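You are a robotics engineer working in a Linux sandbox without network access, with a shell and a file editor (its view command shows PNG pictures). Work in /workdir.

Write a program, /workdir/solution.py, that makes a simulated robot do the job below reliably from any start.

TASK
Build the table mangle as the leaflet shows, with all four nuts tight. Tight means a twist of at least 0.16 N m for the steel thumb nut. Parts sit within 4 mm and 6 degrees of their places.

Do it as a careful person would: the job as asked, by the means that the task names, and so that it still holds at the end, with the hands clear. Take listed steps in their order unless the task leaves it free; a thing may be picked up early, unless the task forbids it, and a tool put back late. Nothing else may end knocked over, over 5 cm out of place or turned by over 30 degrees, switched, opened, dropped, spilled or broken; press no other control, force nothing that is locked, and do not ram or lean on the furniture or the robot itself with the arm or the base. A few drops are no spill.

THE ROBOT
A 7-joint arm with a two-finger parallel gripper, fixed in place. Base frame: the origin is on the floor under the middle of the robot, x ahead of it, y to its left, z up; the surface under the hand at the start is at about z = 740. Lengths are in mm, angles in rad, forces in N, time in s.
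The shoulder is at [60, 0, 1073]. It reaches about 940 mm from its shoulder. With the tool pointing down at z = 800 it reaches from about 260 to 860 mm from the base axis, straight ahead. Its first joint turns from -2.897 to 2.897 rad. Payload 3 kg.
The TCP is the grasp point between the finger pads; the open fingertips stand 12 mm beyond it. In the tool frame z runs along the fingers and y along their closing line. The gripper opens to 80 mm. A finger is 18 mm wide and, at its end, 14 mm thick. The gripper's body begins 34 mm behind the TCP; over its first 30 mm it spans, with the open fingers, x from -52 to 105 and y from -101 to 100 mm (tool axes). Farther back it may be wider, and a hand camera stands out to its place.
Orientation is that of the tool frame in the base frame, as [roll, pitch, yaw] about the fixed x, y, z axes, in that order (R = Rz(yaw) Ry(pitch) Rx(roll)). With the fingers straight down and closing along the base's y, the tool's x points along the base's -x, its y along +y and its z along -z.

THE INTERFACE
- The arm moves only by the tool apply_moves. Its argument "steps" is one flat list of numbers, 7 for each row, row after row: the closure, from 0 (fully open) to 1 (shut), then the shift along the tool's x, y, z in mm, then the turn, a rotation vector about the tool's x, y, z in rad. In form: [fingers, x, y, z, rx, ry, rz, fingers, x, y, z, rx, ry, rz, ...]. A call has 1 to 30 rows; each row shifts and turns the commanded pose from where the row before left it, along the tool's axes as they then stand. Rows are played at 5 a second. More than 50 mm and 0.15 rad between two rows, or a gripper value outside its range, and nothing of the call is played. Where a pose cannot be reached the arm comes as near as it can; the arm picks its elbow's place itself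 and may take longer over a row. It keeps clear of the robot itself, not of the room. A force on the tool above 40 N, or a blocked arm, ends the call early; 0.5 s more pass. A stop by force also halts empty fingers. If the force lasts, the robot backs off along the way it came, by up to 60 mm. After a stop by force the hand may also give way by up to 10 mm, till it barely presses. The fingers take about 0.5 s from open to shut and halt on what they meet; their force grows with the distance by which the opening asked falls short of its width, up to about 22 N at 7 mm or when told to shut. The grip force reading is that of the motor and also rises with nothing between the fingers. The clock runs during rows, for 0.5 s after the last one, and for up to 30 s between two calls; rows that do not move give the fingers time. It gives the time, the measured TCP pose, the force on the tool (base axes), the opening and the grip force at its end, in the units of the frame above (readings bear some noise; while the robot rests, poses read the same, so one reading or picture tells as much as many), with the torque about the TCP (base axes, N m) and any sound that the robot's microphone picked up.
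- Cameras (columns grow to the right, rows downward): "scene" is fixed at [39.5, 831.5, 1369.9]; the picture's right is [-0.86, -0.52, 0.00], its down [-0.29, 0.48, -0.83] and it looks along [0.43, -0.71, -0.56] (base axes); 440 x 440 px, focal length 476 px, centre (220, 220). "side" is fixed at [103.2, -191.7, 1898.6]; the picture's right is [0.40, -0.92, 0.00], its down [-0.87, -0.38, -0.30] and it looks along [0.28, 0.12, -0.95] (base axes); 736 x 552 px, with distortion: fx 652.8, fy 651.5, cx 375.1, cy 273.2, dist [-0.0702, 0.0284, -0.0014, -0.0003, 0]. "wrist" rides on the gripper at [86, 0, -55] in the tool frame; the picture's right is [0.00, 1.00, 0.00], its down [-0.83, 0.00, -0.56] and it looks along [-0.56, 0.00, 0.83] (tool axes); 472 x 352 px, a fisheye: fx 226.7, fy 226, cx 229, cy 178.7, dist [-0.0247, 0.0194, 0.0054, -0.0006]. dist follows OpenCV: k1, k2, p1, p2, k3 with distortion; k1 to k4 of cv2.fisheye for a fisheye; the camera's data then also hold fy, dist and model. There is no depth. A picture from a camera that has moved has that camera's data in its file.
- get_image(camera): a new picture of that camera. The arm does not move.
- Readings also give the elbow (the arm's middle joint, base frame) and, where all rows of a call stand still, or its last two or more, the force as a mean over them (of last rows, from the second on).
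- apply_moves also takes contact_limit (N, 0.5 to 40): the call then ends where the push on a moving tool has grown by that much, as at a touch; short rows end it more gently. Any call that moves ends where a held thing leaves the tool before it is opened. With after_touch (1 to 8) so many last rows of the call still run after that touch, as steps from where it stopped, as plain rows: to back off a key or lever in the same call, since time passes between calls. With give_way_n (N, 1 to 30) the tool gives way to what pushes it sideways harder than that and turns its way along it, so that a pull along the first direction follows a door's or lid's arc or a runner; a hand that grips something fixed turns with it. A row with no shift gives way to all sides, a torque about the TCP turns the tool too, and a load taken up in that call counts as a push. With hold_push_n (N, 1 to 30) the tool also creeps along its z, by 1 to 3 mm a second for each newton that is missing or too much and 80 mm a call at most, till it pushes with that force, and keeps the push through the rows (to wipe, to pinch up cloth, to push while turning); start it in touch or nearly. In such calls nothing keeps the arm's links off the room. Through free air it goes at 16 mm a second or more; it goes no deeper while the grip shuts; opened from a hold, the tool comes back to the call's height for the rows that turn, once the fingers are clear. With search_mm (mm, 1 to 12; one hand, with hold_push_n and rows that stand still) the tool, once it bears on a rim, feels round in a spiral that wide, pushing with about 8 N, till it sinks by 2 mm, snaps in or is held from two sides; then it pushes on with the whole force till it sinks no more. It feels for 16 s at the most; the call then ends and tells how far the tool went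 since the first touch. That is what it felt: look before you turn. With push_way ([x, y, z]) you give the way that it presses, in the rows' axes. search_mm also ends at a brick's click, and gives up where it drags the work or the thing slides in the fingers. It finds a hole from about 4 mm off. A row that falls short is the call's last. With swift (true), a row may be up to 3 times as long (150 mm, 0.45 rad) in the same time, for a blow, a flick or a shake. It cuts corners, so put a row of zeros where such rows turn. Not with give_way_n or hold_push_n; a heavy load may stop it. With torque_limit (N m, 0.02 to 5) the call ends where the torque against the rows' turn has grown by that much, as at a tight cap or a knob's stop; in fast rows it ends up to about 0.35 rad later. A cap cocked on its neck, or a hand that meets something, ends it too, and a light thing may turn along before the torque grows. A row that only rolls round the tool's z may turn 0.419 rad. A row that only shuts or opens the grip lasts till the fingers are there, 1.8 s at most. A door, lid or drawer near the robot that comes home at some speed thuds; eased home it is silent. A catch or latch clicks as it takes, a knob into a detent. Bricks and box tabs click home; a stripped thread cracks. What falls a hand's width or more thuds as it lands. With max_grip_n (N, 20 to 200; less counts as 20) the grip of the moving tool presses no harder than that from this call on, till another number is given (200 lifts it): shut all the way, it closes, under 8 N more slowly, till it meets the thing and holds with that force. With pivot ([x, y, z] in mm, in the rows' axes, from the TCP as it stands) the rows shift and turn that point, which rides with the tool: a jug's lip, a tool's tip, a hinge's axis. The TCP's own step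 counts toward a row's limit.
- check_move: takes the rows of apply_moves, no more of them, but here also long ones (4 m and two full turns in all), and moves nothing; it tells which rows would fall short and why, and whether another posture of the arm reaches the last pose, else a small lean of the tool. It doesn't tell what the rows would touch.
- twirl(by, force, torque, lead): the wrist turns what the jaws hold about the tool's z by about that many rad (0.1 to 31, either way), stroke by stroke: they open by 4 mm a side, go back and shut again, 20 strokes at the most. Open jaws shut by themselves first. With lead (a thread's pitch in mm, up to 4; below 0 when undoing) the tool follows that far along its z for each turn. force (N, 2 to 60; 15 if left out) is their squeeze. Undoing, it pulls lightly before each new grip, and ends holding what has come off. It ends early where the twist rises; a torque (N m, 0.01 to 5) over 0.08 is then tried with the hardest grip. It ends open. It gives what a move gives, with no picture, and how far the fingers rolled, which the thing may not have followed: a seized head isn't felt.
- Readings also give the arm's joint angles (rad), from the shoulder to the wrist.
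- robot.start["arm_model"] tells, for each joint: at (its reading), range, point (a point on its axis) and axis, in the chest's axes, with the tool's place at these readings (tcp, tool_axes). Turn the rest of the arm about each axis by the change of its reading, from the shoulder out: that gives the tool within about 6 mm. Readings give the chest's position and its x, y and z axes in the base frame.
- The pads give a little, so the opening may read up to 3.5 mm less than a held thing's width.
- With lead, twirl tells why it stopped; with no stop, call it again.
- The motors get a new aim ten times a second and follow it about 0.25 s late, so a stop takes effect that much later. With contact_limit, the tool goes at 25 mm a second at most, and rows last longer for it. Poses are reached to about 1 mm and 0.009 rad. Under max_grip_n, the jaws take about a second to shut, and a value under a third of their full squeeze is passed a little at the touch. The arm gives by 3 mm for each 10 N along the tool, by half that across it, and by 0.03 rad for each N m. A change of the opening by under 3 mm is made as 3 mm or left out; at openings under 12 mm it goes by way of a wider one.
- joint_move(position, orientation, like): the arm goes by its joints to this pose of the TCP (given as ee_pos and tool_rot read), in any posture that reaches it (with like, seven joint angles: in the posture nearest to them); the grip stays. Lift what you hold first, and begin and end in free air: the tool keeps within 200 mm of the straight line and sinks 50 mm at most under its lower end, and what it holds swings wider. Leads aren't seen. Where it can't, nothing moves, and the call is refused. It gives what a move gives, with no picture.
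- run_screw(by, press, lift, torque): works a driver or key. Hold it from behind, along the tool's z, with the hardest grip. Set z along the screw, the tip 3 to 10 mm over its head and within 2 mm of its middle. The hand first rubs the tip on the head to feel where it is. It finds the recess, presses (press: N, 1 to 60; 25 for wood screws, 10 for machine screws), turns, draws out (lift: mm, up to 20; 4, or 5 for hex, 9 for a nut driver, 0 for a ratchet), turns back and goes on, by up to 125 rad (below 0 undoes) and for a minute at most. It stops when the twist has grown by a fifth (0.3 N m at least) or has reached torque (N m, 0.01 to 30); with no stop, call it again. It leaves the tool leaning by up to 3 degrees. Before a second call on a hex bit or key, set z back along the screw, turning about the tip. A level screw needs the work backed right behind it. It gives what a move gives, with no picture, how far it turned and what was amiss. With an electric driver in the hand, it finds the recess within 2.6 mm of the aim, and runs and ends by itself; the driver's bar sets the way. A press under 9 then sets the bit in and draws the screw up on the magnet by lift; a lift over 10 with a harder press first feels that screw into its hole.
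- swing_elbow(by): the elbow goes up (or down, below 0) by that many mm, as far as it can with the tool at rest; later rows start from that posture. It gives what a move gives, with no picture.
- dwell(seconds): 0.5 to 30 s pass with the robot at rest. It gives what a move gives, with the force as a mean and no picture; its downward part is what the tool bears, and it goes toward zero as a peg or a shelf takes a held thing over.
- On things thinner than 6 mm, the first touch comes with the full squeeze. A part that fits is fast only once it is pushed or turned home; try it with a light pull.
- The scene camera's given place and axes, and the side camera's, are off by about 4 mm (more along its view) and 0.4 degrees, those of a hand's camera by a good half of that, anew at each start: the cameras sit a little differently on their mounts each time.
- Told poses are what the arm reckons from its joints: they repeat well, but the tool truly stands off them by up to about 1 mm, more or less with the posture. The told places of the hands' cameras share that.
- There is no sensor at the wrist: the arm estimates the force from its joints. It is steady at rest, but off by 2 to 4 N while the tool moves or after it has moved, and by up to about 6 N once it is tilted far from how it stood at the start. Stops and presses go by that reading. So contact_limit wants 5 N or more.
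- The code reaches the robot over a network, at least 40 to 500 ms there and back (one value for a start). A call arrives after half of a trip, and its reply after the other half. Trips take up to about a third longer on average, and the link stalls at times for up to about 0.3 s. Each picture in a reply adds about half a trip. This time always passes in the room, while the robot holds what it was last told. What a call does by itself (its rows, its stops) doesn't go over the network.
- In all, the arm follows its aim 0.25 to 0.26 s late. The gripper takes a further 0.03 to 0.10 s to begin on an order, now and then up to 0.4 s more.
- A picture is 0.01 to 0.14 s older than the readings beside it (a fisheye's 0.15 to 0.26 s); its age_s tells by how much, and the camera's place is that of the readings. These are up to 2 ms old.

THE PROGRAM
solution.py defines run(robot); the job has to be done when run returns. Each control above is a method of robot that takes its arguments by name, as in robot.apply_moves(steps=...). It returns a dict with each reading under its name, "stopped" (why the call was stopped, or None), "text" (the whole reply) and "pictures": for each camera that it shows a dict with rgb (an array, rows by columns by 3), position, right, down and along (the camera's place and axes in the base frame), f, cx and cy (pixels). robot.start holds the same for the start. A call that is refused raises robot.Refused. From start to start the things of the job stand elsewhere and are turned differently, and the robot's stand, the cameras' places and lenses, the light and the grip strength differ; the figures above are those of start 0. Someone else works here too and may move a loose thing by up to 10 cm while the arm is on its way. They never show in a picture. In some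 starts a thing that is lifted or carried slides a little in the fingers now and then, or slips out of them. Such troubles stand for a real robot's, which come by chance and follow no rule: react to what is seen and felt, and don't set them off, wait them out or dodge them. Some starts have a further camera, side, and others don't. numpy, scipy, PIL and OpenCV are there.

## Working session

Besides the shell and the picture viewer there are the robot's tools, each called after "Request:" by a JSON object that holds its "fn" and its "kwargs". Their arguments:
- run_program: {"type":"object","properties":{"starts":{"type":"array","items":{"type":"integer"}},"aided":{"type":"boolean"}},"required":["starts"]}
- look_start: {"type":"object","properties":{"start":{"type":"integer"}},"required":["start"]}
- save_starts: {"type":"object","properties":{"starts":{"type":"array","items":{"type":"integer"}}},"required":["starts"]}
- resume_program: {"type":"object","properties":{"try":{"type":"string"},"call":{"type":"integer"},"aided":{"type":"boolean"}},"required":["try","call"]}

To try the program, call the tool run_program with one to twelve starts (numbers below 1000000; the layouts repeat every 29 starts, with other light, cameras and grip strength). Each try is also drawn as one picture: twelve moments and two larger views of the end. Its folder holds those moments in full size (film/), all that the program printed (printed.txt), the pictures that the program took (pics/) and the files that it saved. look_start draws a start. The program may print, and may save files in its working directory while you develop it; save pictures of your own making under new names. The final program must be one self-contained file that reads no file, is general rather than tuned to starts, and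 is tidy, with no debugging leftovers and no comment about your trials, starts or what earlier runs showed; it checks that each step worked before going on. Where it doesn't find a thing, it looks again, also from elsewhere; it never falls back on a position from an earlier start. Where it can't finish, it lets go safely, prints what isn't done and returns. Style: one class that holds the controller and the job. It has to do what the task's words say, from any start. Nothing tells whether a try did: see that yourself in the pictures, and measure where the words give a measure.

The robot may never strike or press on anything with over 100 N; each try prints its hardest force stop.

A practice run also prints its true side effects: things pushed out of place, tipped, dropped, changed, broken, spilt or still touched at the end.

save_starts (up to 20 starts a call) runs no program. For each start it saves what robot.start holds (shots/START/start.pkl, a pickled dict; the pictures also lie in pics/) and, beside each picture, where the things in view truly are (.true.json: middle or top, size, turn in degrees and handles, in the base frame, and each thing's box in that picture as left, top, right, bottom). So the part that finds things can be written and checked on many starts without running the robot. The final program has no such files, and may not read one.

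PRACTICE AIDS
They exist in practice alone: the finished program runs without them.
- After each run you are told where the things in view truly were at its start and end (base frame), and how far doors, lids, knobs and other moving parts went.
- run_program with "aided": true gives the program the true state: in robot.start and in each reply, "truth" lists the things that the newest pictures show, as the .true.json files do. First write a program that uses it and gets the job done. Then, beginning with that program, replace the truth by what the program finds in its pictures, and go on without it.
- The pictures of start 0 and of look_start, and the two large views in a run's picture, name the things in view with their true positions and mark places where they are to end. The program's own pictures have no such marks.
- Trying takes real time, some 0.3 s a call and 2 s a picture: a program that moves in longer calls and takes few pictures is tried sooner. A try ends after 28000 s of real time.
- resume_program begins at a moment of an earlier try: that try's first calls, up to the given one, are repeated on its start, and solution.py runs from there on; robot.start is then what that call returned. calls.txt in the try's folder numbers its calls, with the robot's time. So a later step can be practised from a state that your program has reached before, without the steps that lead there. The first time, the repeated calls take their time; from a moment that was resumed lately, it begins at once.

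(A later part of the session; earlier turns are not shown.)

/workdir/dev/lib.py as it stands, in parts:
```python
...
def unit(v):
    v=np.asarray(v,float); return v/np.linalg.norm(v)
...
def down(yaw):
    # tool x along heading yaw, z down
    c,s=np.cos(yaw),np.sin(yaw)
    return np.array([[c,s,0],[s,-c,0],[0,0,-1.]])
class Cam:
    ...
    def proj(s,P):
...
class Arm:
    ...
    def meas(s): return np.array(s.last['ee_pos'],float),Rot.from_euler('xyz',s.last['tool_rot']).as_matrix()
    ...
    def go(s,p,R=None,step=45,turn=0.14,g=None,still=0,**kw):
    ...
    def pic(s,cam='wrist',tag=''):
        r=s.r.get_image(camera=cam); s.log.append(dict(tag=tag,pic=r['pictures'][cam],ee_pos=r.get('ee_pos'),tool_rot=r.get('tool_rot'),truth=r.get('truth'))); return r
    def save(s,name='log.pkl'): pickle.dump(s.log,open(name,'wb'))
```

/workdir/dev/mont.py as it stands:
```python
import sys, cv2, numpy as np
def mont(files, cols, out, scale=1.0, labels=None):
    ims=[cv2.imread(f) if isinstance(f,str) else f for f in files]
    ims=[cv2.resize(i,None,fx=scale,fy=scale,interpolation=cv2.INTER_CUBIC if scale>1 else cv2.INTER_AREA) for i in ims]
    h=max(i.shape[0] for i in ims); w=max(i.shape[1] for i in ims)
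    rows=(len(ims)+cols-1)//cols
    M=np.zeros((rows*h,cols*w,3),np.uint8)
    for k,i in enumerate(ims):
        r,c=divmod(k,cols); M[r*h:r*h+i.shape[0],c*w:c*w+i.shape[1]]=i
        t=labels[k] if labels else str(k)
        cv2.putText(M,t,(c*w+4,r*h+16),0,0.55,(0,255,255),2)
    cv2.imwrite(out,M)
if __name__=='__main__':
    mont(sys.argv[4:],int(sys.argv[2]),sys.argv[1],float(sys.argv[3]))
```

View /workdir/view/a.png

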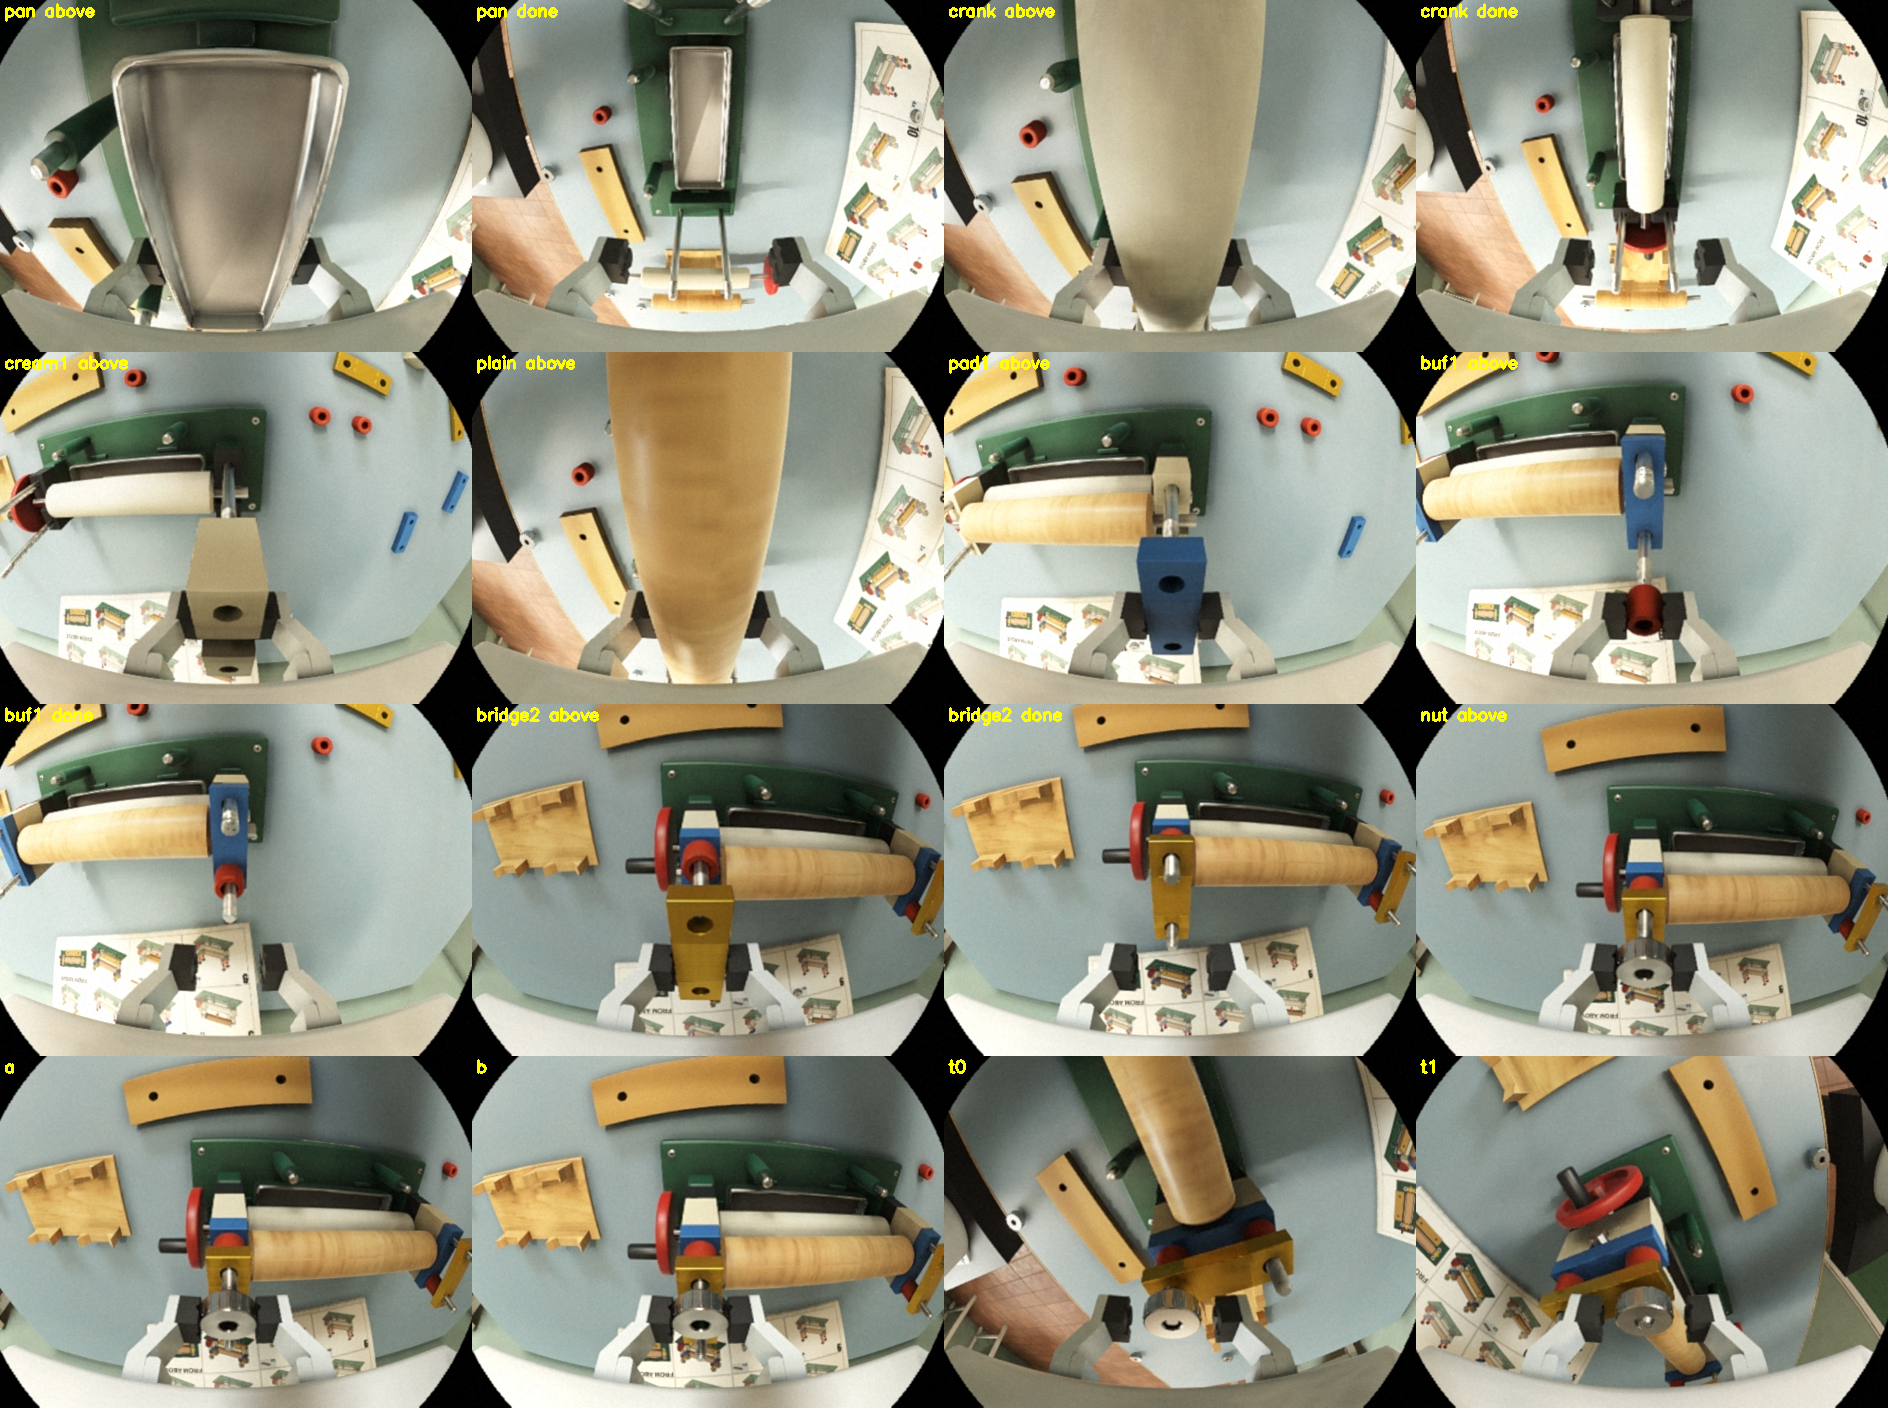

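View /workdir/runs/009_start0/film.png

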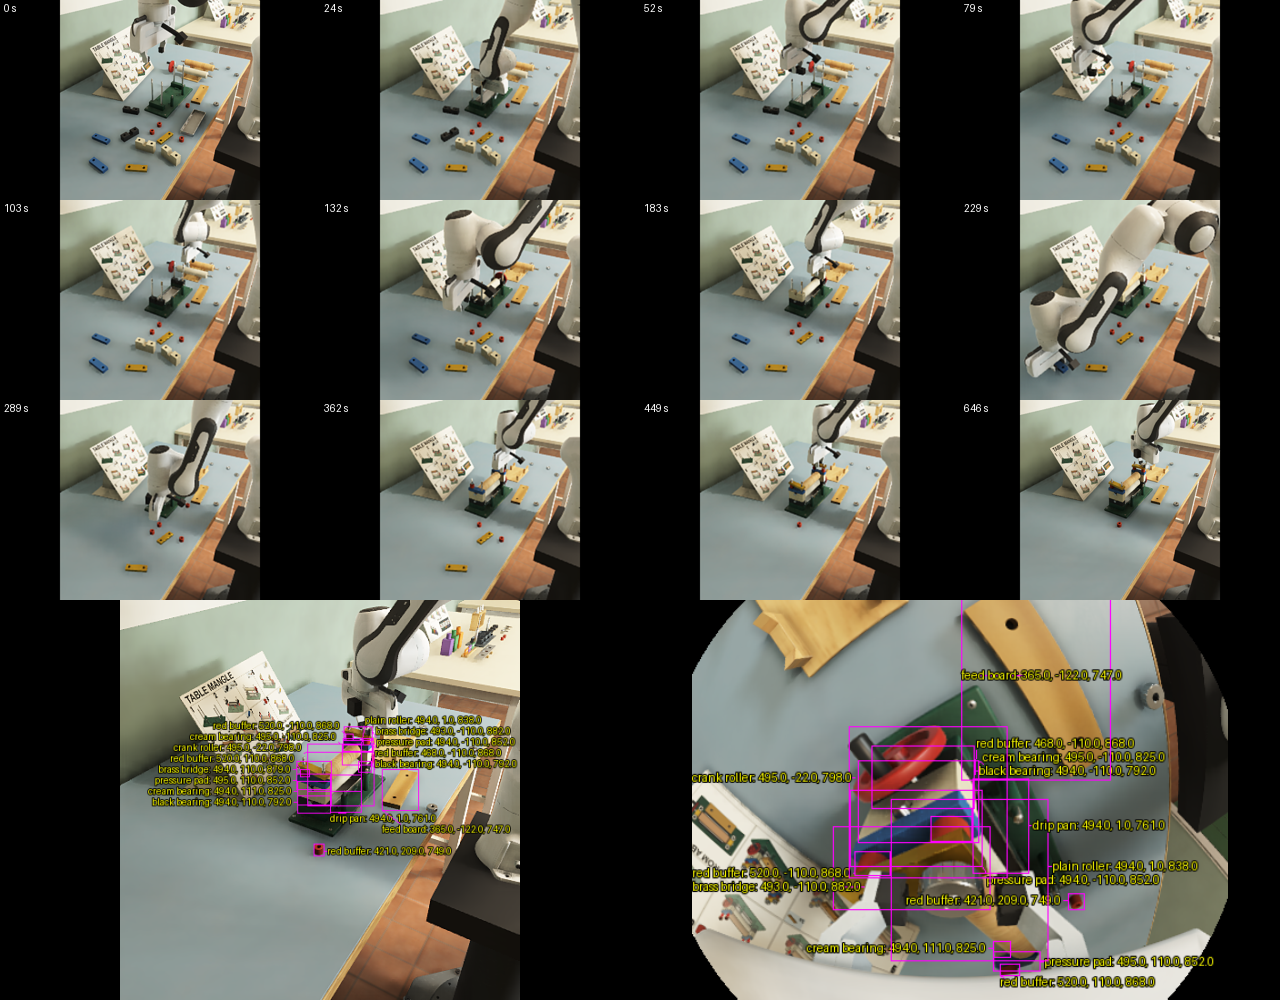

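```bash
cd /workdir
sed -n '262,276p' runs/008_start0/calls.txt | tr '\n' ';'
cat > solution.py <<'E'
import sys; sys.path.insert(0,'/workdir/dev')
from lib import *
def show(tag,r): print(tag,str(r['stopped'])[:20],r['ee_pos'],r['tool_rot'],'F',r.get('mean force') or r['wrist_force'],'w',r['gripper_width'])
def run(robot):
    a=Arm(robot)
    a.go([430,200,1000],still=2)
    # hand pictures
    for h in (180,135,90,45,0):
        a.go([330,480,1000],down(np.radians(h+55)),still=2); a.pic('scene',f'hand{h}'); a.log[-1]['pose']=a.meas()
    a.go([400,300,1000],down(np.radians(120)))
    a.go([450,200,1000],down(np.pi))
    for g in (0,0.5,0.75,1):
        r=a.go(a.p,g=g,still=4); a.pic(tag=f'fing{g}'); a.log[-1]['w']=r['gripper_width']
    a.go([440,60,960]); a.go([440,0,960],down(np.pi/2),g=0)
    a.go([440,0,850],still=2); a.pic(tag='peg1')
    a.go([440,0,960]); a.go([470,60,960],down(np.pi)); a.go([480,60,930],still=2); a.pic(tag='peg2')
    a.go([490,0,960]);  a.go([494,0,850],still=2); a.pic(tag='peg3'); a.go([494,0,960])
    a.go([500,110,935],still=2); a.pic(tag='rod1')
    a.go([494,60,935],down(np.pi/2),still=2); a.pic(tag='rod2')
    a.go([494,60,960],g=1)
    def probe(tag,x,y,z0,z1):
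        a.go([x,y,960]); a.go([x,y,z0],still=2); r=a.go([x,y,z1],step=0.5,contact_limit=6); show(tag,r); a.go([x,y,960])
    probe('rod',468,110,922,905)
    probe('peg',440,60,834,815)
    probe('plate',494,0,772,758)
    probe('table',494,-185,760,745) if 0 else None
    probe('table',380,-30,760,745)
    a.save()
E
```

```text
262 436.3 s apply_moves;263 436.7 s get_image;264 439.4 s apply_moves;265 439.7 s get_image;266 442.8 s apply_moves;267 444.3 s apply_moves;268 444.6 s get_image;269 447.4 s apply_moves;270 448.7 s apply_moves;271 449.1 s get_image;272 450.9 s apply_moves;273 452.6 s apply_moves;274 453.0 s get_image;275 454.2 s apply_moves;276 457.1 s apply_moves;
```

Request:
{"fn": "run_program", "kwargs": {"starts": [0], "aided": true}}

```text
start 0: the program ran to its end; ended at 97 s after 54 calls; force stops 2, the hardest at 40 N; side effects: none; picture: runs/010_start0/film.png
truly, at the start (base frame, mm): black bearing middle [589.0, 192.0, 752.0], turned -75.0 degrees; black bearing middle [492.0, 327.0, 752.0], turned -17.0 degrees; cream bearing middle [396.0, 352.0, 760.0], turned 100.0 degrees; cream bearing middle [290.0, 344.0, 760.0], turned 75.0 degrees; pressure pad middle [494.0, 507.0, 747.0], turned -97.0 degrees; pressure pad middle [579.0, 405.0, 747.0], turned -86.0 degrees; brass bridge middle [371.0, 447.0, 745.0], turned 117.0 degrees; brass bridge middle [360.0, 263.0, 745.0], turned -12.0 degrees; red buffer middle [421.0, 209.0, 749.0], turned 2.0 degrees; red buffer middle [423.0, 265.0, 749.0], turned -19.0 degrees; red buffer middle [376.0, 12.0, 749.0], turned 0.0 degrees; red buffer middle [297.0, 240.0, 749.0], turned -108.0 degrees; crank roller middle [506.0, -276.0, 784.0], turned -90.0 degrees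; plain roller middle [484.0, -386.0, 784.0], turned -90.0 degrees; drip pan middle [299.0, 116.0, 749.0], turned -86.0 degrees; feed board middle [365.0, -122.0, 747.0], turned -84.0 degrees
truly, at the end (base frame, mm): black bearing middle [589.0, 192.0, 752.0], turned -75.0 degrees; black bearing middle [492.0, 327.0, 752.0], turned -17.0 degrees; cream bearing middle [396.0, 352.0, 760.0], turned 100.0 degrees; cream bearing middle [290.0, 344.0, 760.0], turned 75.0 degrees; pressure pad middle [494.0, 507.0, 747.0], turned -97.0 degrees; pressure pad middle [579.0, 405.0, 747.0], turned -86.0 degrees; brass bridge middle [371.0, 447.0, 745.0], turned 117.0 degrees; brass bridge middle [360.0, 263.0, 745.0], turned -12.0 degrees; red buffer middle [421.0, 209.0, 749.0], turned 2.0 degrees; red buffer middle [423.0, 265.0, 749.0], turned -19.0 degrees; red buffer middle [376.0, 12.0, 749.0], turned 0.0 degrees; red buffer middle [297.0, 240.0, 749.0], turned -108.0 degrees; crank roller middle [506.0, -276.0, 784.0], turned -90.0 degrees; plain roller middle [484.0, -386.0, 784.0], turned -90.0 degrees; drip pan middle [299.0, 116.0, 749.0], turned -86.0 degrees; feed board middle [365.0, -123.0, 747.0], turned -84.0 degrees
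SHORT ["row 3 (row 3: the arm would meet the robot's body; short by 0.0 mm and 0.122 rad)"]
rod stopped in row 12: t [467.0, 110.1, 917.4] [3.142, 0.003, 1.568] F [-0.4, -0.1, -0.8] w 0.0
peg stopped in row 17: t [440.1, 60.0, 827.2] [3.138, 0.002, 1.569] F [0.4, -0.1, -1.2] w 0.0
plate stopped in row 17: t [494.2, 0.5, 764.4] [3.14, 0.0, 1.569] F [-0.8, 0.1, -1.0] w 0.0
table stopped in row 3: th [379.8, -30.5, 766.0] [3.135, 0.002, 1.567] F [-0.5, 1.7, 1.9] w 0.0
```

```bash
cd /workdir
python3 - <<'E'
import sys; sys.path.insert(0,'/workdir/dev')
from lib import *
from mont import mont
L=pickle.load(open('runs/010_start0/log.pkl','rb'))
D={l['tag']:l for l in L}
def side(c,ctr,w,h,sc):
    # rectified view on the vertical plane through ctr facing the camera
    d=np.array(ctr,float)-c.pos; d[2]=0; d=unit(d); e=np.cross(d,[0,0,1])
    g=np.arange(-w,w,1/sc); v=np.arange(h,-h,-1/sc)
    P=np.array(ctr)+e*g[None,:,None]+np.array([0,0,1])*v[:,None,None]
    m=c.proj(P).astype(np.float32); im=cv2.remap(c.rgb[...,::-1].copy(),m[...,0],m[...,1],cv2.INTER_CUBIC)
    for k in range(-h,h,5):
        y=int((h-k)*sc); cv2.line(im,(0,y),(12,y),(0,255,255)); cv2.putText(im,str(int(ctr[2]+k)),(14,y+4),0,0.35,(0,255,255))
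    for k in range(-w,w,2): cv2.line(im,(int((k+w)*sc),0),(int((k+w)*sc),6 if k else 14),(0,255,255))
    return im
ims=[side(Cam(D['rod1']['pic']),[520,110,890],16,25,9),side(Cam(D['rod2']['pic']),[520,110,890],16,25,9),side(Cam(D['peg1']['pic']),[440,-60,800],16,25,9),side(Cam(D['peg3']['pic']),[440,60,800],16,25,9),side(Cam(D['peg1']['pic']),[468,-110,800],16,25,9),side(Cam(D['peg2']['pic']),[440,60,800],16,25,9)]
mont(ims,6,'view/a.png')
mont([D[k]['pic']['rgb'][200:352,60:400,::-1].copy() for k in ('fing0','fing0.5','fing0.75','fing1')],2,'view/b.png',2.7)
print([D[k]['w'] for k in ('fing0','fing0.5','fing0.75','fing1')])
ims=[]
for h in (180,135,90,45,0):
    l=D[f'hand{h}']; c=Cam(l['pic']); p,R=l['pose']; u=c.proj(p+[0,0,80]).astype(int); print(u)
    ims.append(c.rgb[::1,:,::-1].copy())
mont(ims,5,'view/c.png',0.85)
E
```

```text
[80.0, 40.0, 19.8, 0.0]
[159 208]
[159 208]
[159 209]
[159 208]
[160 208]
```

View /workdir/view/a.png

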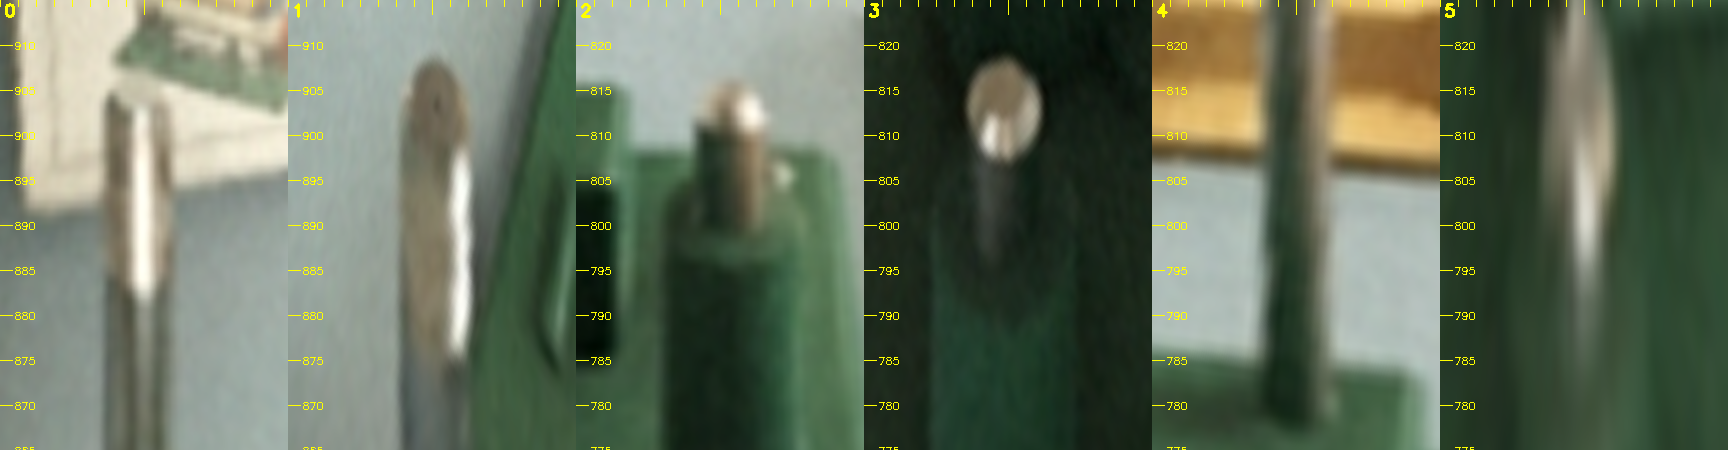

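View /workdir/view/b.png

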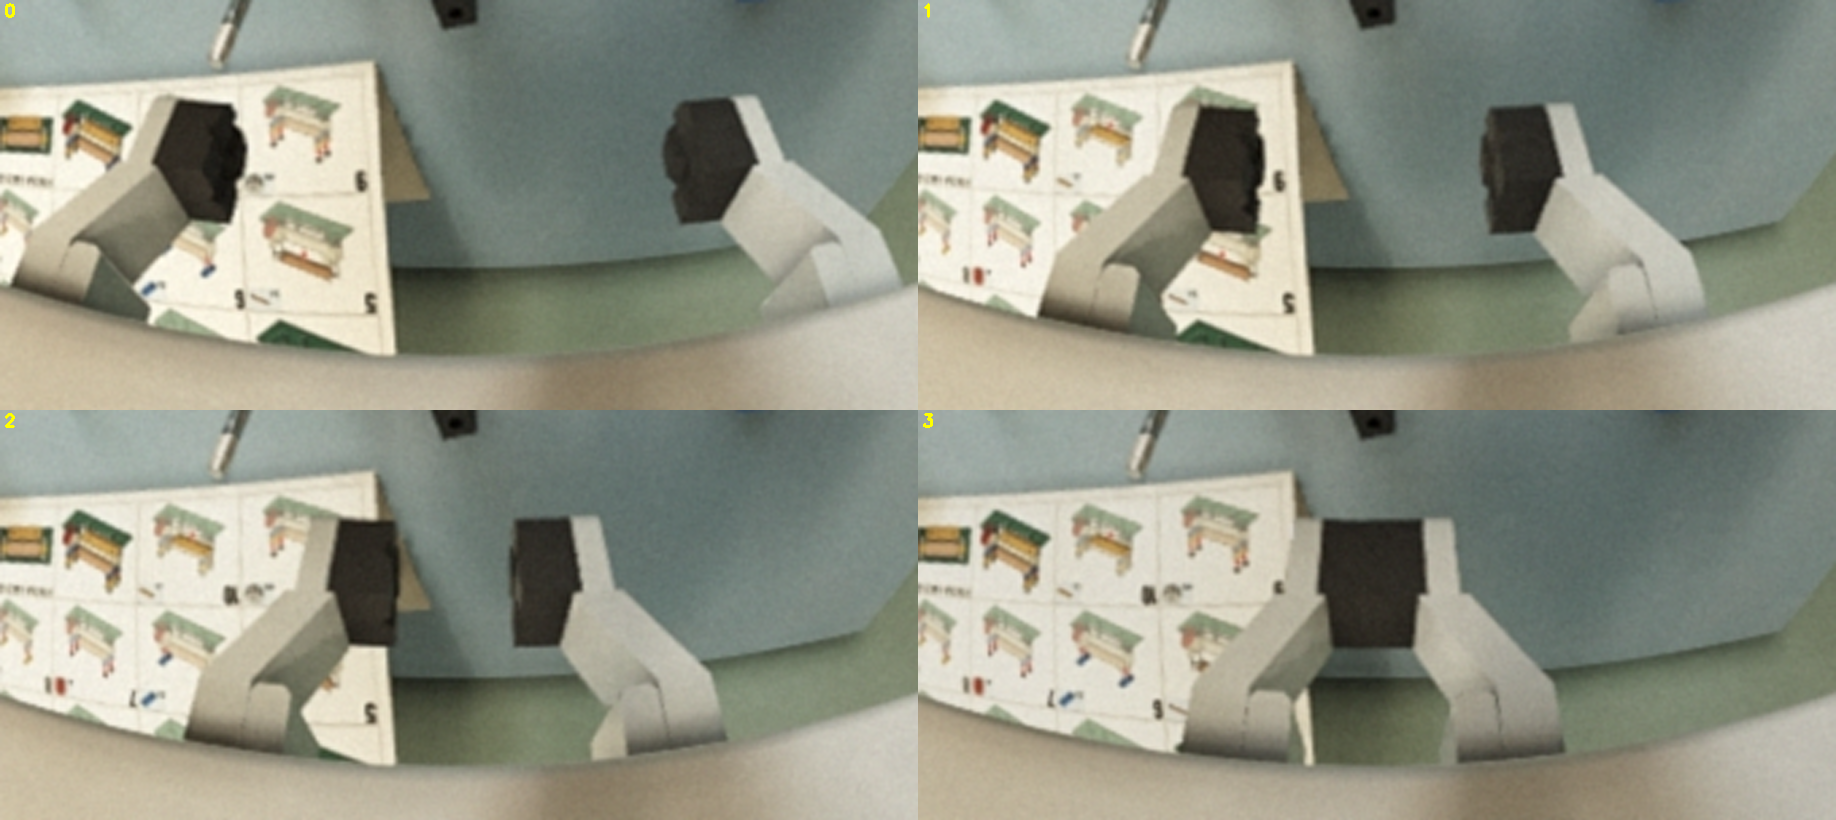

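View /workdir/view/c.png

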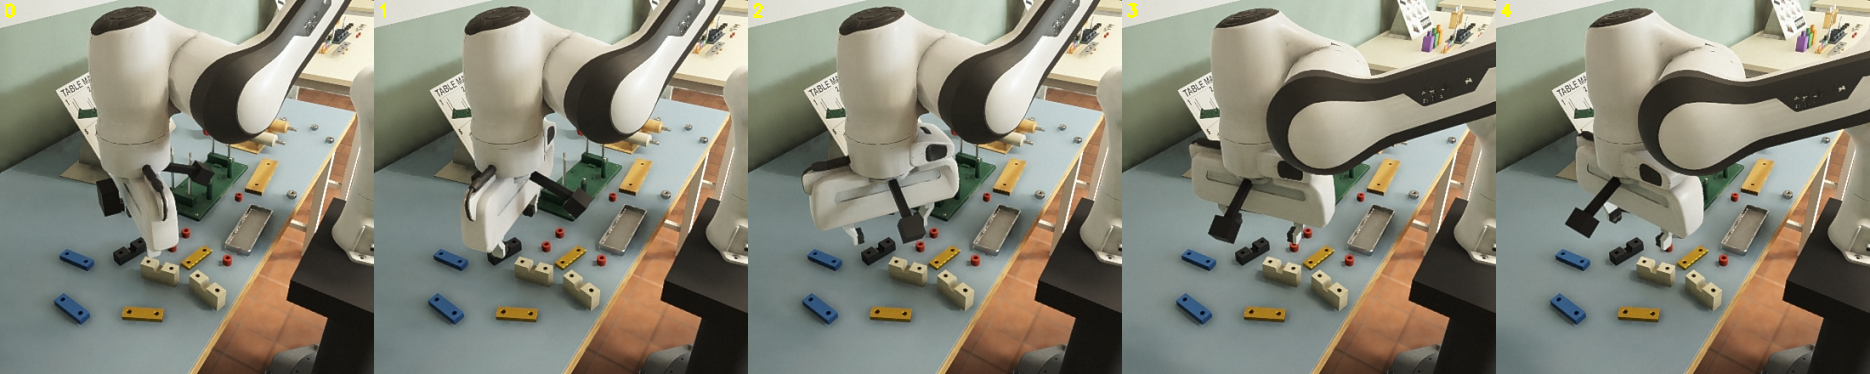

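```bash
cd /workdir; cat > solution.py <<'E'
import sys; sys.path.insert(0,'/workdir/dev')
from lib import *
def run(robot):
    a=Arm(robot)
    c=Cam(robot.start['pictures']['scene'])
    z=c.R[1]; ctr=c.pos+c.R[2]*440; p=ctr+z*90
    for k,ang in enumerate((0,90,180,270)):
        x=-c.R[0]*0+Rot.from_rotvec(z*np.radians(ang)).apply(c.R[0])
        R=np.c_[x,np.cross(z,x),z]
        r=robot.joint_move(position=list(map(float,p)),orientation=list(map(float,Rot.from_matrix(R).as_euler('xyz'))))
        a.last=r; a.p,a.R=a.meas(); print(r['joint angles'])
        a.pic('scene',f'h{ang}'); a.log[-1]['pose']=a.meas()
    a.save()
E
```

```text
(no output)
```

Request:
{"fn": "run_program", "kwargs": {"starts": [0], "aided": true}}

```text
start 0: the program ran to its end; ended at 16 s after 8 calls; force stops 0; side effects: none; picture: runs/011_start0/film.png
truly, at the start (base frame, mm): black bearing middle [589.0, 192.0, 752.0], turned -75.0 degrees; black bearing middle [492.0, 327.0, 752.0], turned -17.0 degrees; cream bearing middle [396.0, 352.0, 760.0], turned 100.0 degrees; cream bearing middle [290.0, 344.0, 760.0], turned 75.0 degrees; pressure pad middle [494.0, 507.0, 747.0], turned -97.0 degrees; pressure pad middle [579.0, 405.0, 747.0], turned -86.0 degrees; brass bridge middle [371.0, 447.0, 745.0], turned 117.0 degrees; brass bridge middle [360.0, 263.0, 745.0], turned -12.0 degrees; red buffer middle [421.0, 209.0, 749.0], turned 2.0 degrees; red buffer middle [423.0, 265.0, 749.0], turned -19.0 degrees; red buffer middle [376.0, 12.0, 749.0], turned 0.0 degrees; red buffer middle [297.0, 240.0, 749.0], turned -108.0 degrees; crank roller middle [506.0, -276.0, 784.0], turned -90.0 degrees; plain roller middle [484.0, -386.0, 784.0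], turned -90.0 degrees; drip pan middle [299.0, 116.0, 749.0], turned -86.0 degrees; feed board middle [365.0, -122.0, 747.0], turned -84.0 degrees
truly, at the end (base frame, mm): black bearing middle [589.0, 192.0, 752.0], turned -75.0 degrees; black bearing middle [492.0, 327.0, 752.0], turned -17.0 degrees; cream bearing middle [396.0, 352.0, 760.0], turned 100.0 degrees; cream bearing middle [290.0, 344.0, 760.0], turned 75.0 degrees; pressure pad middle [494.0, 507.0, 747.0], turned -97.0 degrees; pressure pad middle [579.0, 405.0, 747.0], turned -86.0 degrees; brass bridge middle [371.0, 447.0, 745.0], turned 117.0 degrees; brass bridge middle [360.0, 263.0, 745.0], turned -12.0 degrees; red buffer middle [421.0, 209.0, 749.0], turned 2.0 degrees; red buffer middle [423.0, 265.0, 749.0], turned -19.0 degrees; red buffer middle [376.0, 12.0, 749.0], turned 0.0 degrees; red buffer middle [297.0, 240.0, 749.0], turned -108.0 degrees; crank roller middle [506.0, -276.0, 784.0], turned -90.0 degrees; plain roller middle [484.0, -386.0, 784.0], turned -90.0 degrees; drip pan middle [299.0, 116.0, 749.0], turned -86.0 degrees; feed board middle [365.0, -122.0, 747.0], turned -84.0 degrees
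[1.204, -0.012, 0.058, 2.258, 0.787, 0.634, 0.136]
[-0.361, -0.387, 1.513, 2.21, 1.183, 0.925, 1.491]
[-0.208, 1.41, 1.742, 2.201, -1.272, 1.025, -1.691]
[-0.328, 0.464, 1.625, 2.311, -0.016, 0.459, -0.892]
```

```bash
cd /workdir; python3 - <<'E'
import sys; sys.path.insert(0,'/workdir/dev')
from lib import *
from mont import mont
import glob
L=pickle.load(open(sorted(glob.glob('runs/*/log.pkl'))[-1],'rb'))
ims=[]
for l in L:
    c=Cam(l['pic']); p,R=l['pose']; k=0 if abs(R[:,0]@c.R[0])>0.7 else 1
    sc=1.9; g=np.arange(-125,125,1/sc); v=np.arange(-270,30,1/sc)
    P=p+R[:,k]*g[None,:,None]+R[:,2]*v[:,None,None]
    m=c.proj(P).astype(np.float32); im=cv2.remap(c.rgb[...,::-1].copy(),m[...,0],m[...,1],cv2.INTER_CUBIC)
    ov=im.copy()
    for t in range(-120,121,20): cv2.line(ov,(int((t+125)*sc),0),(int((t+125)*sc),999),(0,255,0) if t else (0,0,255)); cv2.putText(im,str(t),(int((t+125)*sc)-12,im.shape[0]-4),0,0.35,(0,255,255))
    for t in range(-260,21,20): cv2.line(ov,(0,int((t+270)*sc)),(999,int((t+270)*sc)),(0,255,0) if t else (0,0,255)); cv2.putText(im,str(t),(2,int((t+270)*sc)),0,0.35,(0,0,255))
    ims.append(cv2.addWeighted(im,.75,ov,.25,0)); l['lab']='xy'[k]+' from '+str((R.T@(c.pos-p)).round())
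mont(ims,4,'view/a.png',1,[l['lab'] for l in L])
E
```

```text
(no output)
```

View /workdir/view/a.png

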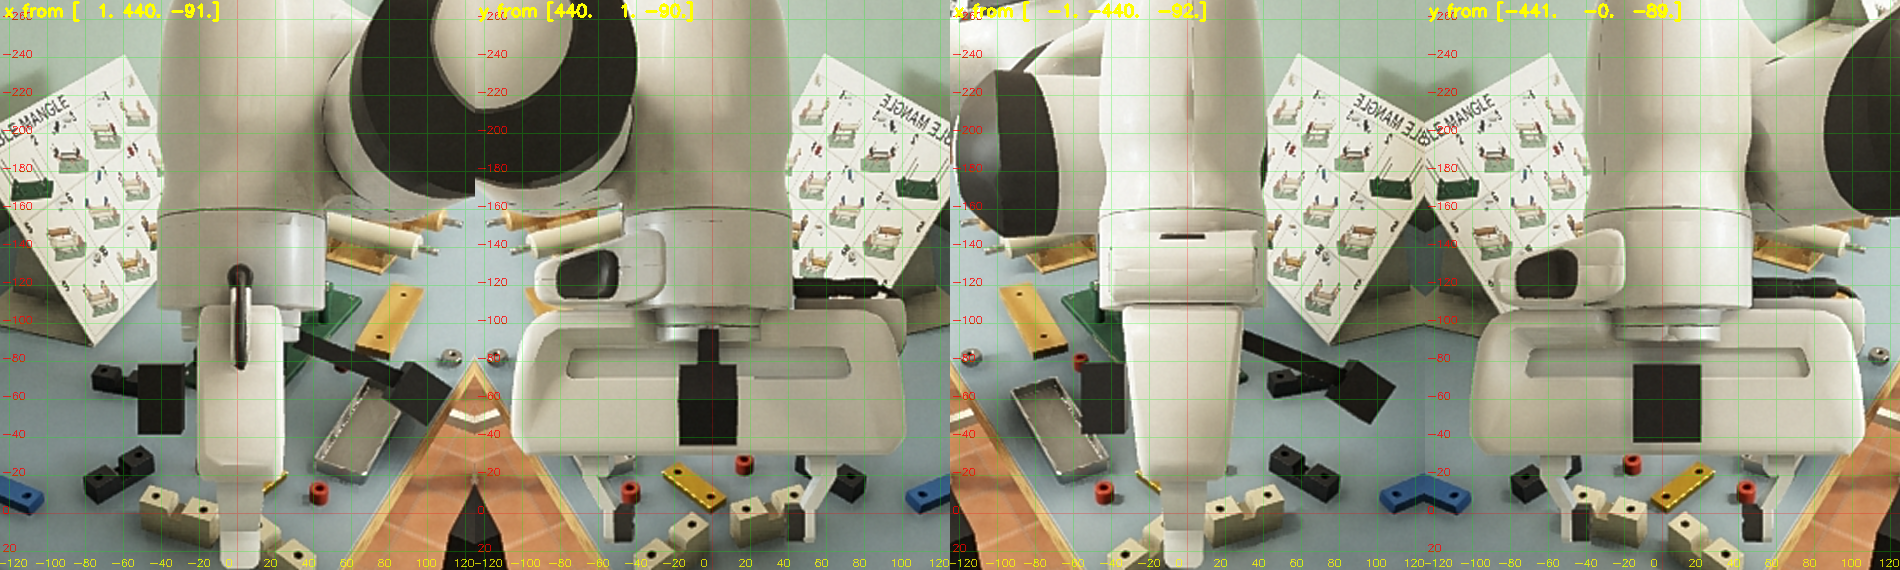

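```bash
cd /workdir
cat > solution.py <<'E'
import sys; sys.path.insert(0,'/workdir/dev')
from lib import *
def show(tag,r): print(tag,str(r['stopped'])[:20],r['ee_pos'],r['tool_rot'],'F',r.get('mean force') or r['wrist_force'],'w',r['gripper_width'],[ (t['centre'],t['yaw'],t['tilt']) for t in r.get('truth',[]) if t['name']=='feed board'])
def run(robot):
    r=robot.dwell(seconds=0.5); robot.start.update({k:r[k] for k in ('ee_pos','tool_rot','gripper_width')})
    a=Arm(robot); a.g=0.15
    a.go([390,-122,960],down(np.radians(96))); a.go([385,-122,880]); a.go([365,-122,830],still=2); a.pic(tag='over')
    show('down',a.go([365,-122,757.4],step=15,still=2)); show('grip',a.go(a.p,g=1,still=2)); a.pic(tag='grip')
    a.go([365,-122,800]); a.go([385,-122,880])
    def pose(th,e,back=0):
        T=Rot.from_rotvec([0,-np.radians(th),0]).as_matrix()
        return np.array([440,0,815-e])+T@np.array([0,0,17.4+back]),T@down(np.pi/2)
    show('a',a.go(*pose(20,0,50),still=1)); show('a',a.go(*pose(20,0,8),step=10,still=2)); a.pic(tag='a')
    for th,e in ((20,-2),(20,0),(19,1.5),(17,3),(15,4.5),(14,6),(13,7.5)):
        show(f'{th} {e}',a.go(*pose(th,e),step=1,turn=0.02,still=2))
    a.pic(tag='b'); a.pic('scene')
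    show('open',a.go(a.p,g=1-51.5/80,still=3)); a.pic(tag='open')
    show('out',a.go(*pose(13,7.5,14),step=2,still=2)); a.pic(tag='out')
    show('out',a.go(*pose(13,7.5,70),step=10,still=2)); a.pic(tag='out')
    a.save()
E
```

```text
(no output)
```

Request:
{"fn": "resume_program", "kwargs": {"try": "runs/008_start0", "call": 275, "aided": true}}

```text
start 0: the program ran to its end; ended at 496 s after 28 calls; force stops 6, the hardest at 45 N; side effects: none; picture: runs/012_start0/film.png
truly, at the start (base frame, mm): black bearing middle [589.0, 192.0, 752.0], turned -75.0 degrees; black bearing middle [492.0, 327.0, 752.0], turned -17.0 degrees; cream bearing middle [396.0, 352.0, 760.0], turned 100.0 degrees; cream bearing middle [290.0, 344.0, 760.0], turned 75.0 degrees; pressure pad middle [494.0, 507.0, 747.0], turned -97.0 degrees; pressure pad middle [579.0, 405.0, 747.0], turned -86.0 degrees; brass bridge middle [371.0, 447.0, 745.0], turned 117.0 degrees; brass bridge middle [360.0, 263.0, 745.0], turned -12.0 degrees; red buffer middle [421.0, 209.0, 749.0], turned 2.0 degrees; red buffer middle [423.0, 265.0, 749.0], turned -19.0 degrees; red buffer middle [376.0, 12.0, 749.0], turned 0.0 degrees; red buffer middle [297.0, 240.0, 749.0], turned -108.0 degrees; crank roller middle [506.0, -276.0, 784.0], turned -90.0 degrees; plain roller middle [484.0, -386.0, 784.0], turned -90.0 degrees; drip pan middle [299.0, 116.0, 749.0], turned -86.0 degrees; feed board middle [365.0, -122.0, 747.0], turned -84.0 degrees
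truly, at the end (base frame, mm): black bearing middle [494.0, -110.0, 792.0], turned -90.0 degrees; black bearing middle [494.0, 110.0, 792.0], turned -90.0 degrees; cream bearing middle [495.0, 111.0, 825.0], turned 90.0 degrees; cream bearing middle [495.0, -110.0, 825.0], turned 90.0 degrees; pressure pad middle [495.0, 110.0, 852.0], turned -89.0 degrees; pressure pad middle [494.0, -110.0, 852.0], turned -90.0 degrees; brass bridge middle [494.0, 110.0, 879.0], turned 90.0 degrees; brass bridge middle [493.0, -110.0, 882.0], turned -90.0 degrees; red buffer middle [421.0, 209.0, 749.0], turned 2.0 degrees; red buffer middle [520.0, 110.0, 868.0], turned -38.0 degrees; red buffer middle [468.0, -110.0, 868.0], turned 0.0 degrees; red buffer middle [520.0, -110.0, 868.0], turned -125.0 degrees; crank roller middle [495.0, -22.0, 798.0], turned 180.0 degrees; plain roller middle [495.0, 1.0, 838.0], turned -180.0 degrees; drip pan middle [494.0, 1.0, 761.0], turned -91.0 degrees; feed board middle [365.0, -122.0, 747.0], turned -84.0 degrees
down stopped in row 3: th [384.4, -122.0, 863.5] [3.039, 0.004, 1.681] F [-3.2, 0.3, -2.2] w 67.8 [([365.0, -122.0, 747.0], -84.0, 0)]
grip None [386.1, -122.4, 863.4] [3.053, 0.007, 1.679] F [-1.45, 0.67, -1.24] w 0.0 [([365.0, -122.0, 747.0], -84.0, 0)]
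a None [419.8, 0.3, 876.6] [2.821, 0.007, 1.581] F [-0.7, -2.0, -1.5] w 0.0 [([365.0, -122.0, 747.0], -84.0, 0)]
a None [433.0, -0.4, 836.6] [2.822, 0.007, 1.578] F [-1.49, -0.4, -1.65] w 0.0 [([365.0, -122.0, 747.0], -84.0, 0)]
20 -2 None [435.4, 0.2, 831.1] [2.822, 0.007, 1.578] F [-2.94, 0.08, -1.21] w 0.0 [([365.0, -122.0, 747.0], -84.0, 0)]
20 0 None [435.3, 0.1, 829.4] [2.822, 0.007, 1.578] F [-2.61, 0.39, -0.47] w 0.0 [([365.0, -122.0, 747.0], -84.0, 0)]
19 1.5 None [435.8, -0.5, 828.2] [2.838, 0.01, 1.579] F [-0.8, -0.16, -1.41] w 0.0 [([365.0, -122.0, 747.0], -84.0, 0)]
17 3 None [436.6, -0.4, 826.9] [2.869, 0.007, 1.582] F [0.32, 0.4, -1.3] w 0.0 [([365.0, -122.0, 747.0], -84.0, 0)]
15 4.5 None [437.1, -0.3, 825.3] [2.906, 0.007, 1.581] F [-0.92, -0.03, -0.57] w 0.0 [([365.0, -122.0, 747.0], -84.0, 0)]
14 6 None [437.5, -0.7, 823.9] [2.921, 0.007, 1.583] F [0.03, -0.16, -0.83] w 0.0 [([365.0, -122.0, 747.0], -84.0, 0)]
13 7.5 None [437.6, -0.4, 822.4] [2.939, 0.005, 1.583] F [-0.73, -0.73, -1.25] w 0.0 [([365.0, -122.0, 747.0], -84.0, 0)]
open None [435.3, -0.1, 823.5] [2.942, 0.011, 1.578] F [-6.55, -0.43, -0.51] w 49.9 [([365.0, -122.0, 747.0], -84.0, 0)]
out None [434.1, -0.1, 836.7] [2.944, 0.011, 1.582] F [-1.05, 0.48, -1.66] w 51.5 [([365.0, -122.0, 747.0], -84.0, 0)]
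out None [423.8, 0.4, 891.3] [2.944, 0.011, 1.582] F [-1.18, -0.33, -2.32] w 51.5 [([365.0, -122.0, 747.0], -84.0, 0)]
```

```bash
cd /workdir; cat > dev/last.py <<'E'
import sys; sys.path.insert(0,'/workdir/dev')
from lib import *
from mont import mont
import glob
L=pickle.load(open(sorted(glob.glob('runs/*/log.pkl'))[-1],'rb'))
mont([l['pic']['rgb'][...,::-1].copy() for l in L][:12],4,'view/a.png',1,[l['tag'] for l in L])
E
python3 dev/last.py
```

```text
(no output)
```

View /workdir/view/a.png

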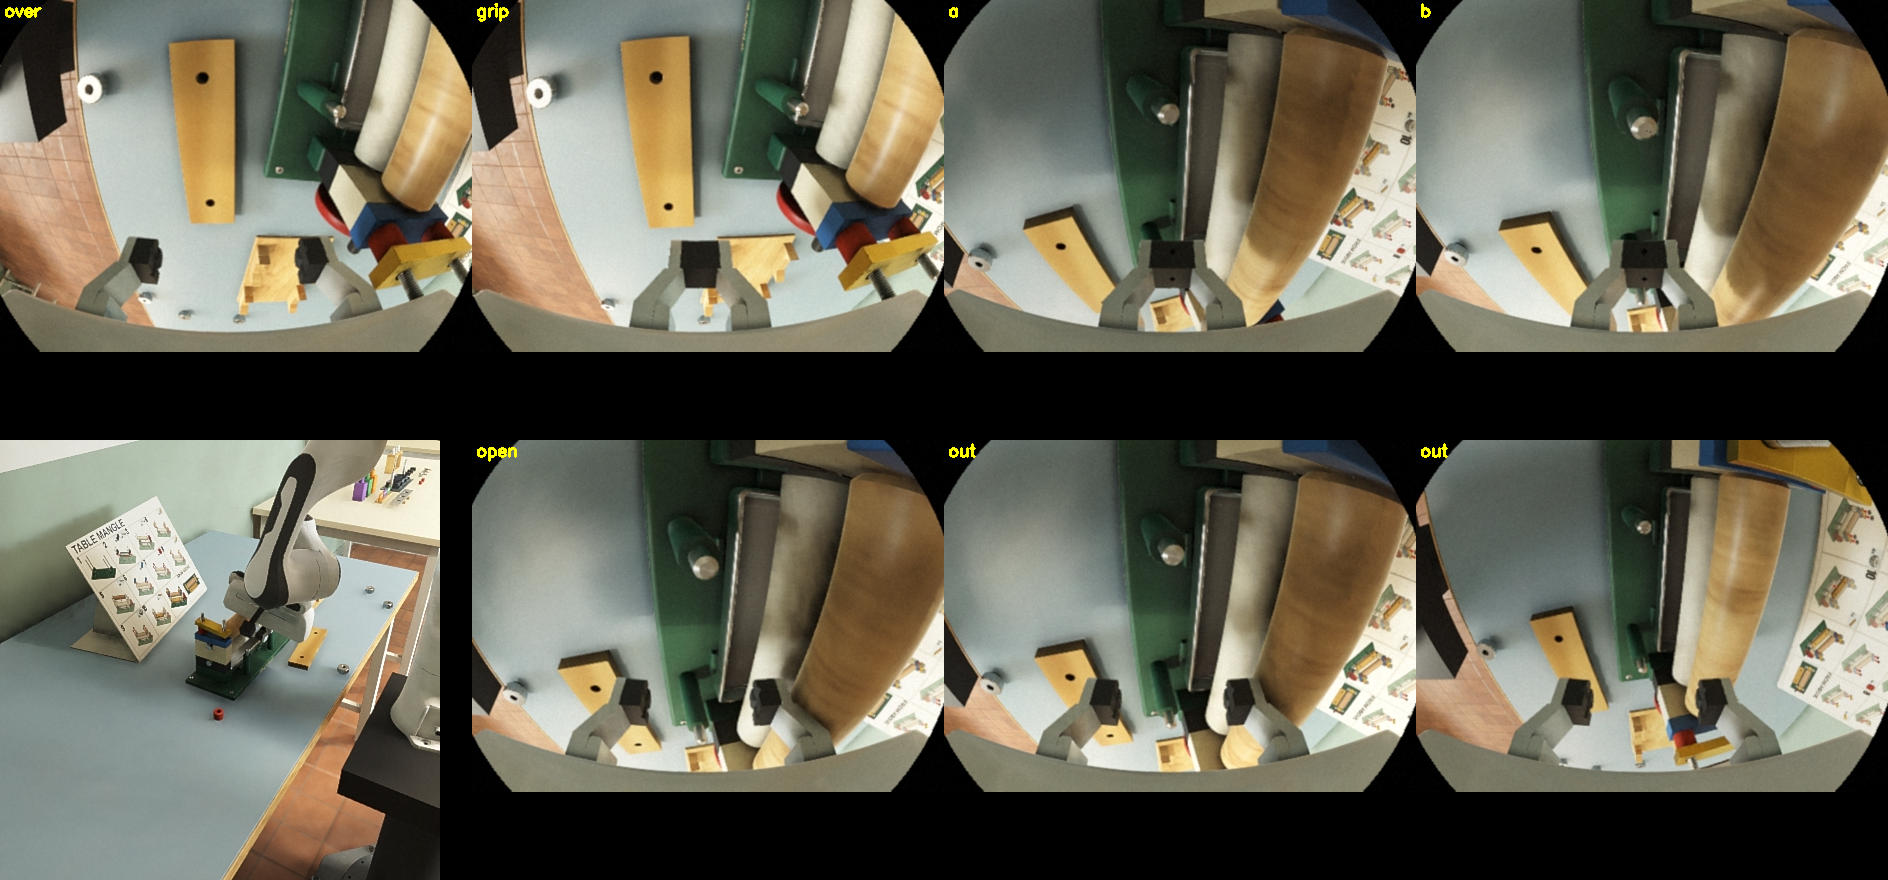

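```bash
cd /workdir; python3 - <<'E'
s=open('solution.py').read()
i=s.index("    a.go([390,-122,960]"); j=s.index("    def pose")
s=s[:i]+"""    a.go([372,-192,960],down(np.radians(276-360))) if 0 else None
    a.go([372,-190,960],down(np.radians(96))); a.go([372,-190,830],still=2)
    show('down',a.go([372,-190,755],step=15,still=2)); show('grip',a.go(a.p,g=1,still=2)); a.go([372,-190,775]); a.go([310,-368,775]); a.go([310,-368,755],step=8); a.go(a.p,g=0.15,still=2); a.go([310,-368,790])
    a.go([303,-300,790]); show('down',a.go([303,-300,758.4],step=15,still=2)); show('grip',a.go(a.p,g=1,still=2)); a.pic(tag='grip')
    a.go([310,-300,930]); a.go([380,0,930]); 
"""+s[j:]
s=s.replace("17.4+back","18.4+back").replace("pose(20,0,50)","pose(24,0,50)").replace("pose(20,0,8)","pose(24,0,8)").replace("((20,-2),(20,0),(19,1.5),(17,3),(15,4.5),(14,6),(13,7.5))","((24,-2),(24,0),(23,1.5),(22,3),(20,4),(18,5))").replace("pose(13,7.5,14)","pose(18,5,14)").replace("pose(13,7.5,70)","pose(18,5,70)")
open('solution.py','w').write(s)
E
```

```text
(no output)
```

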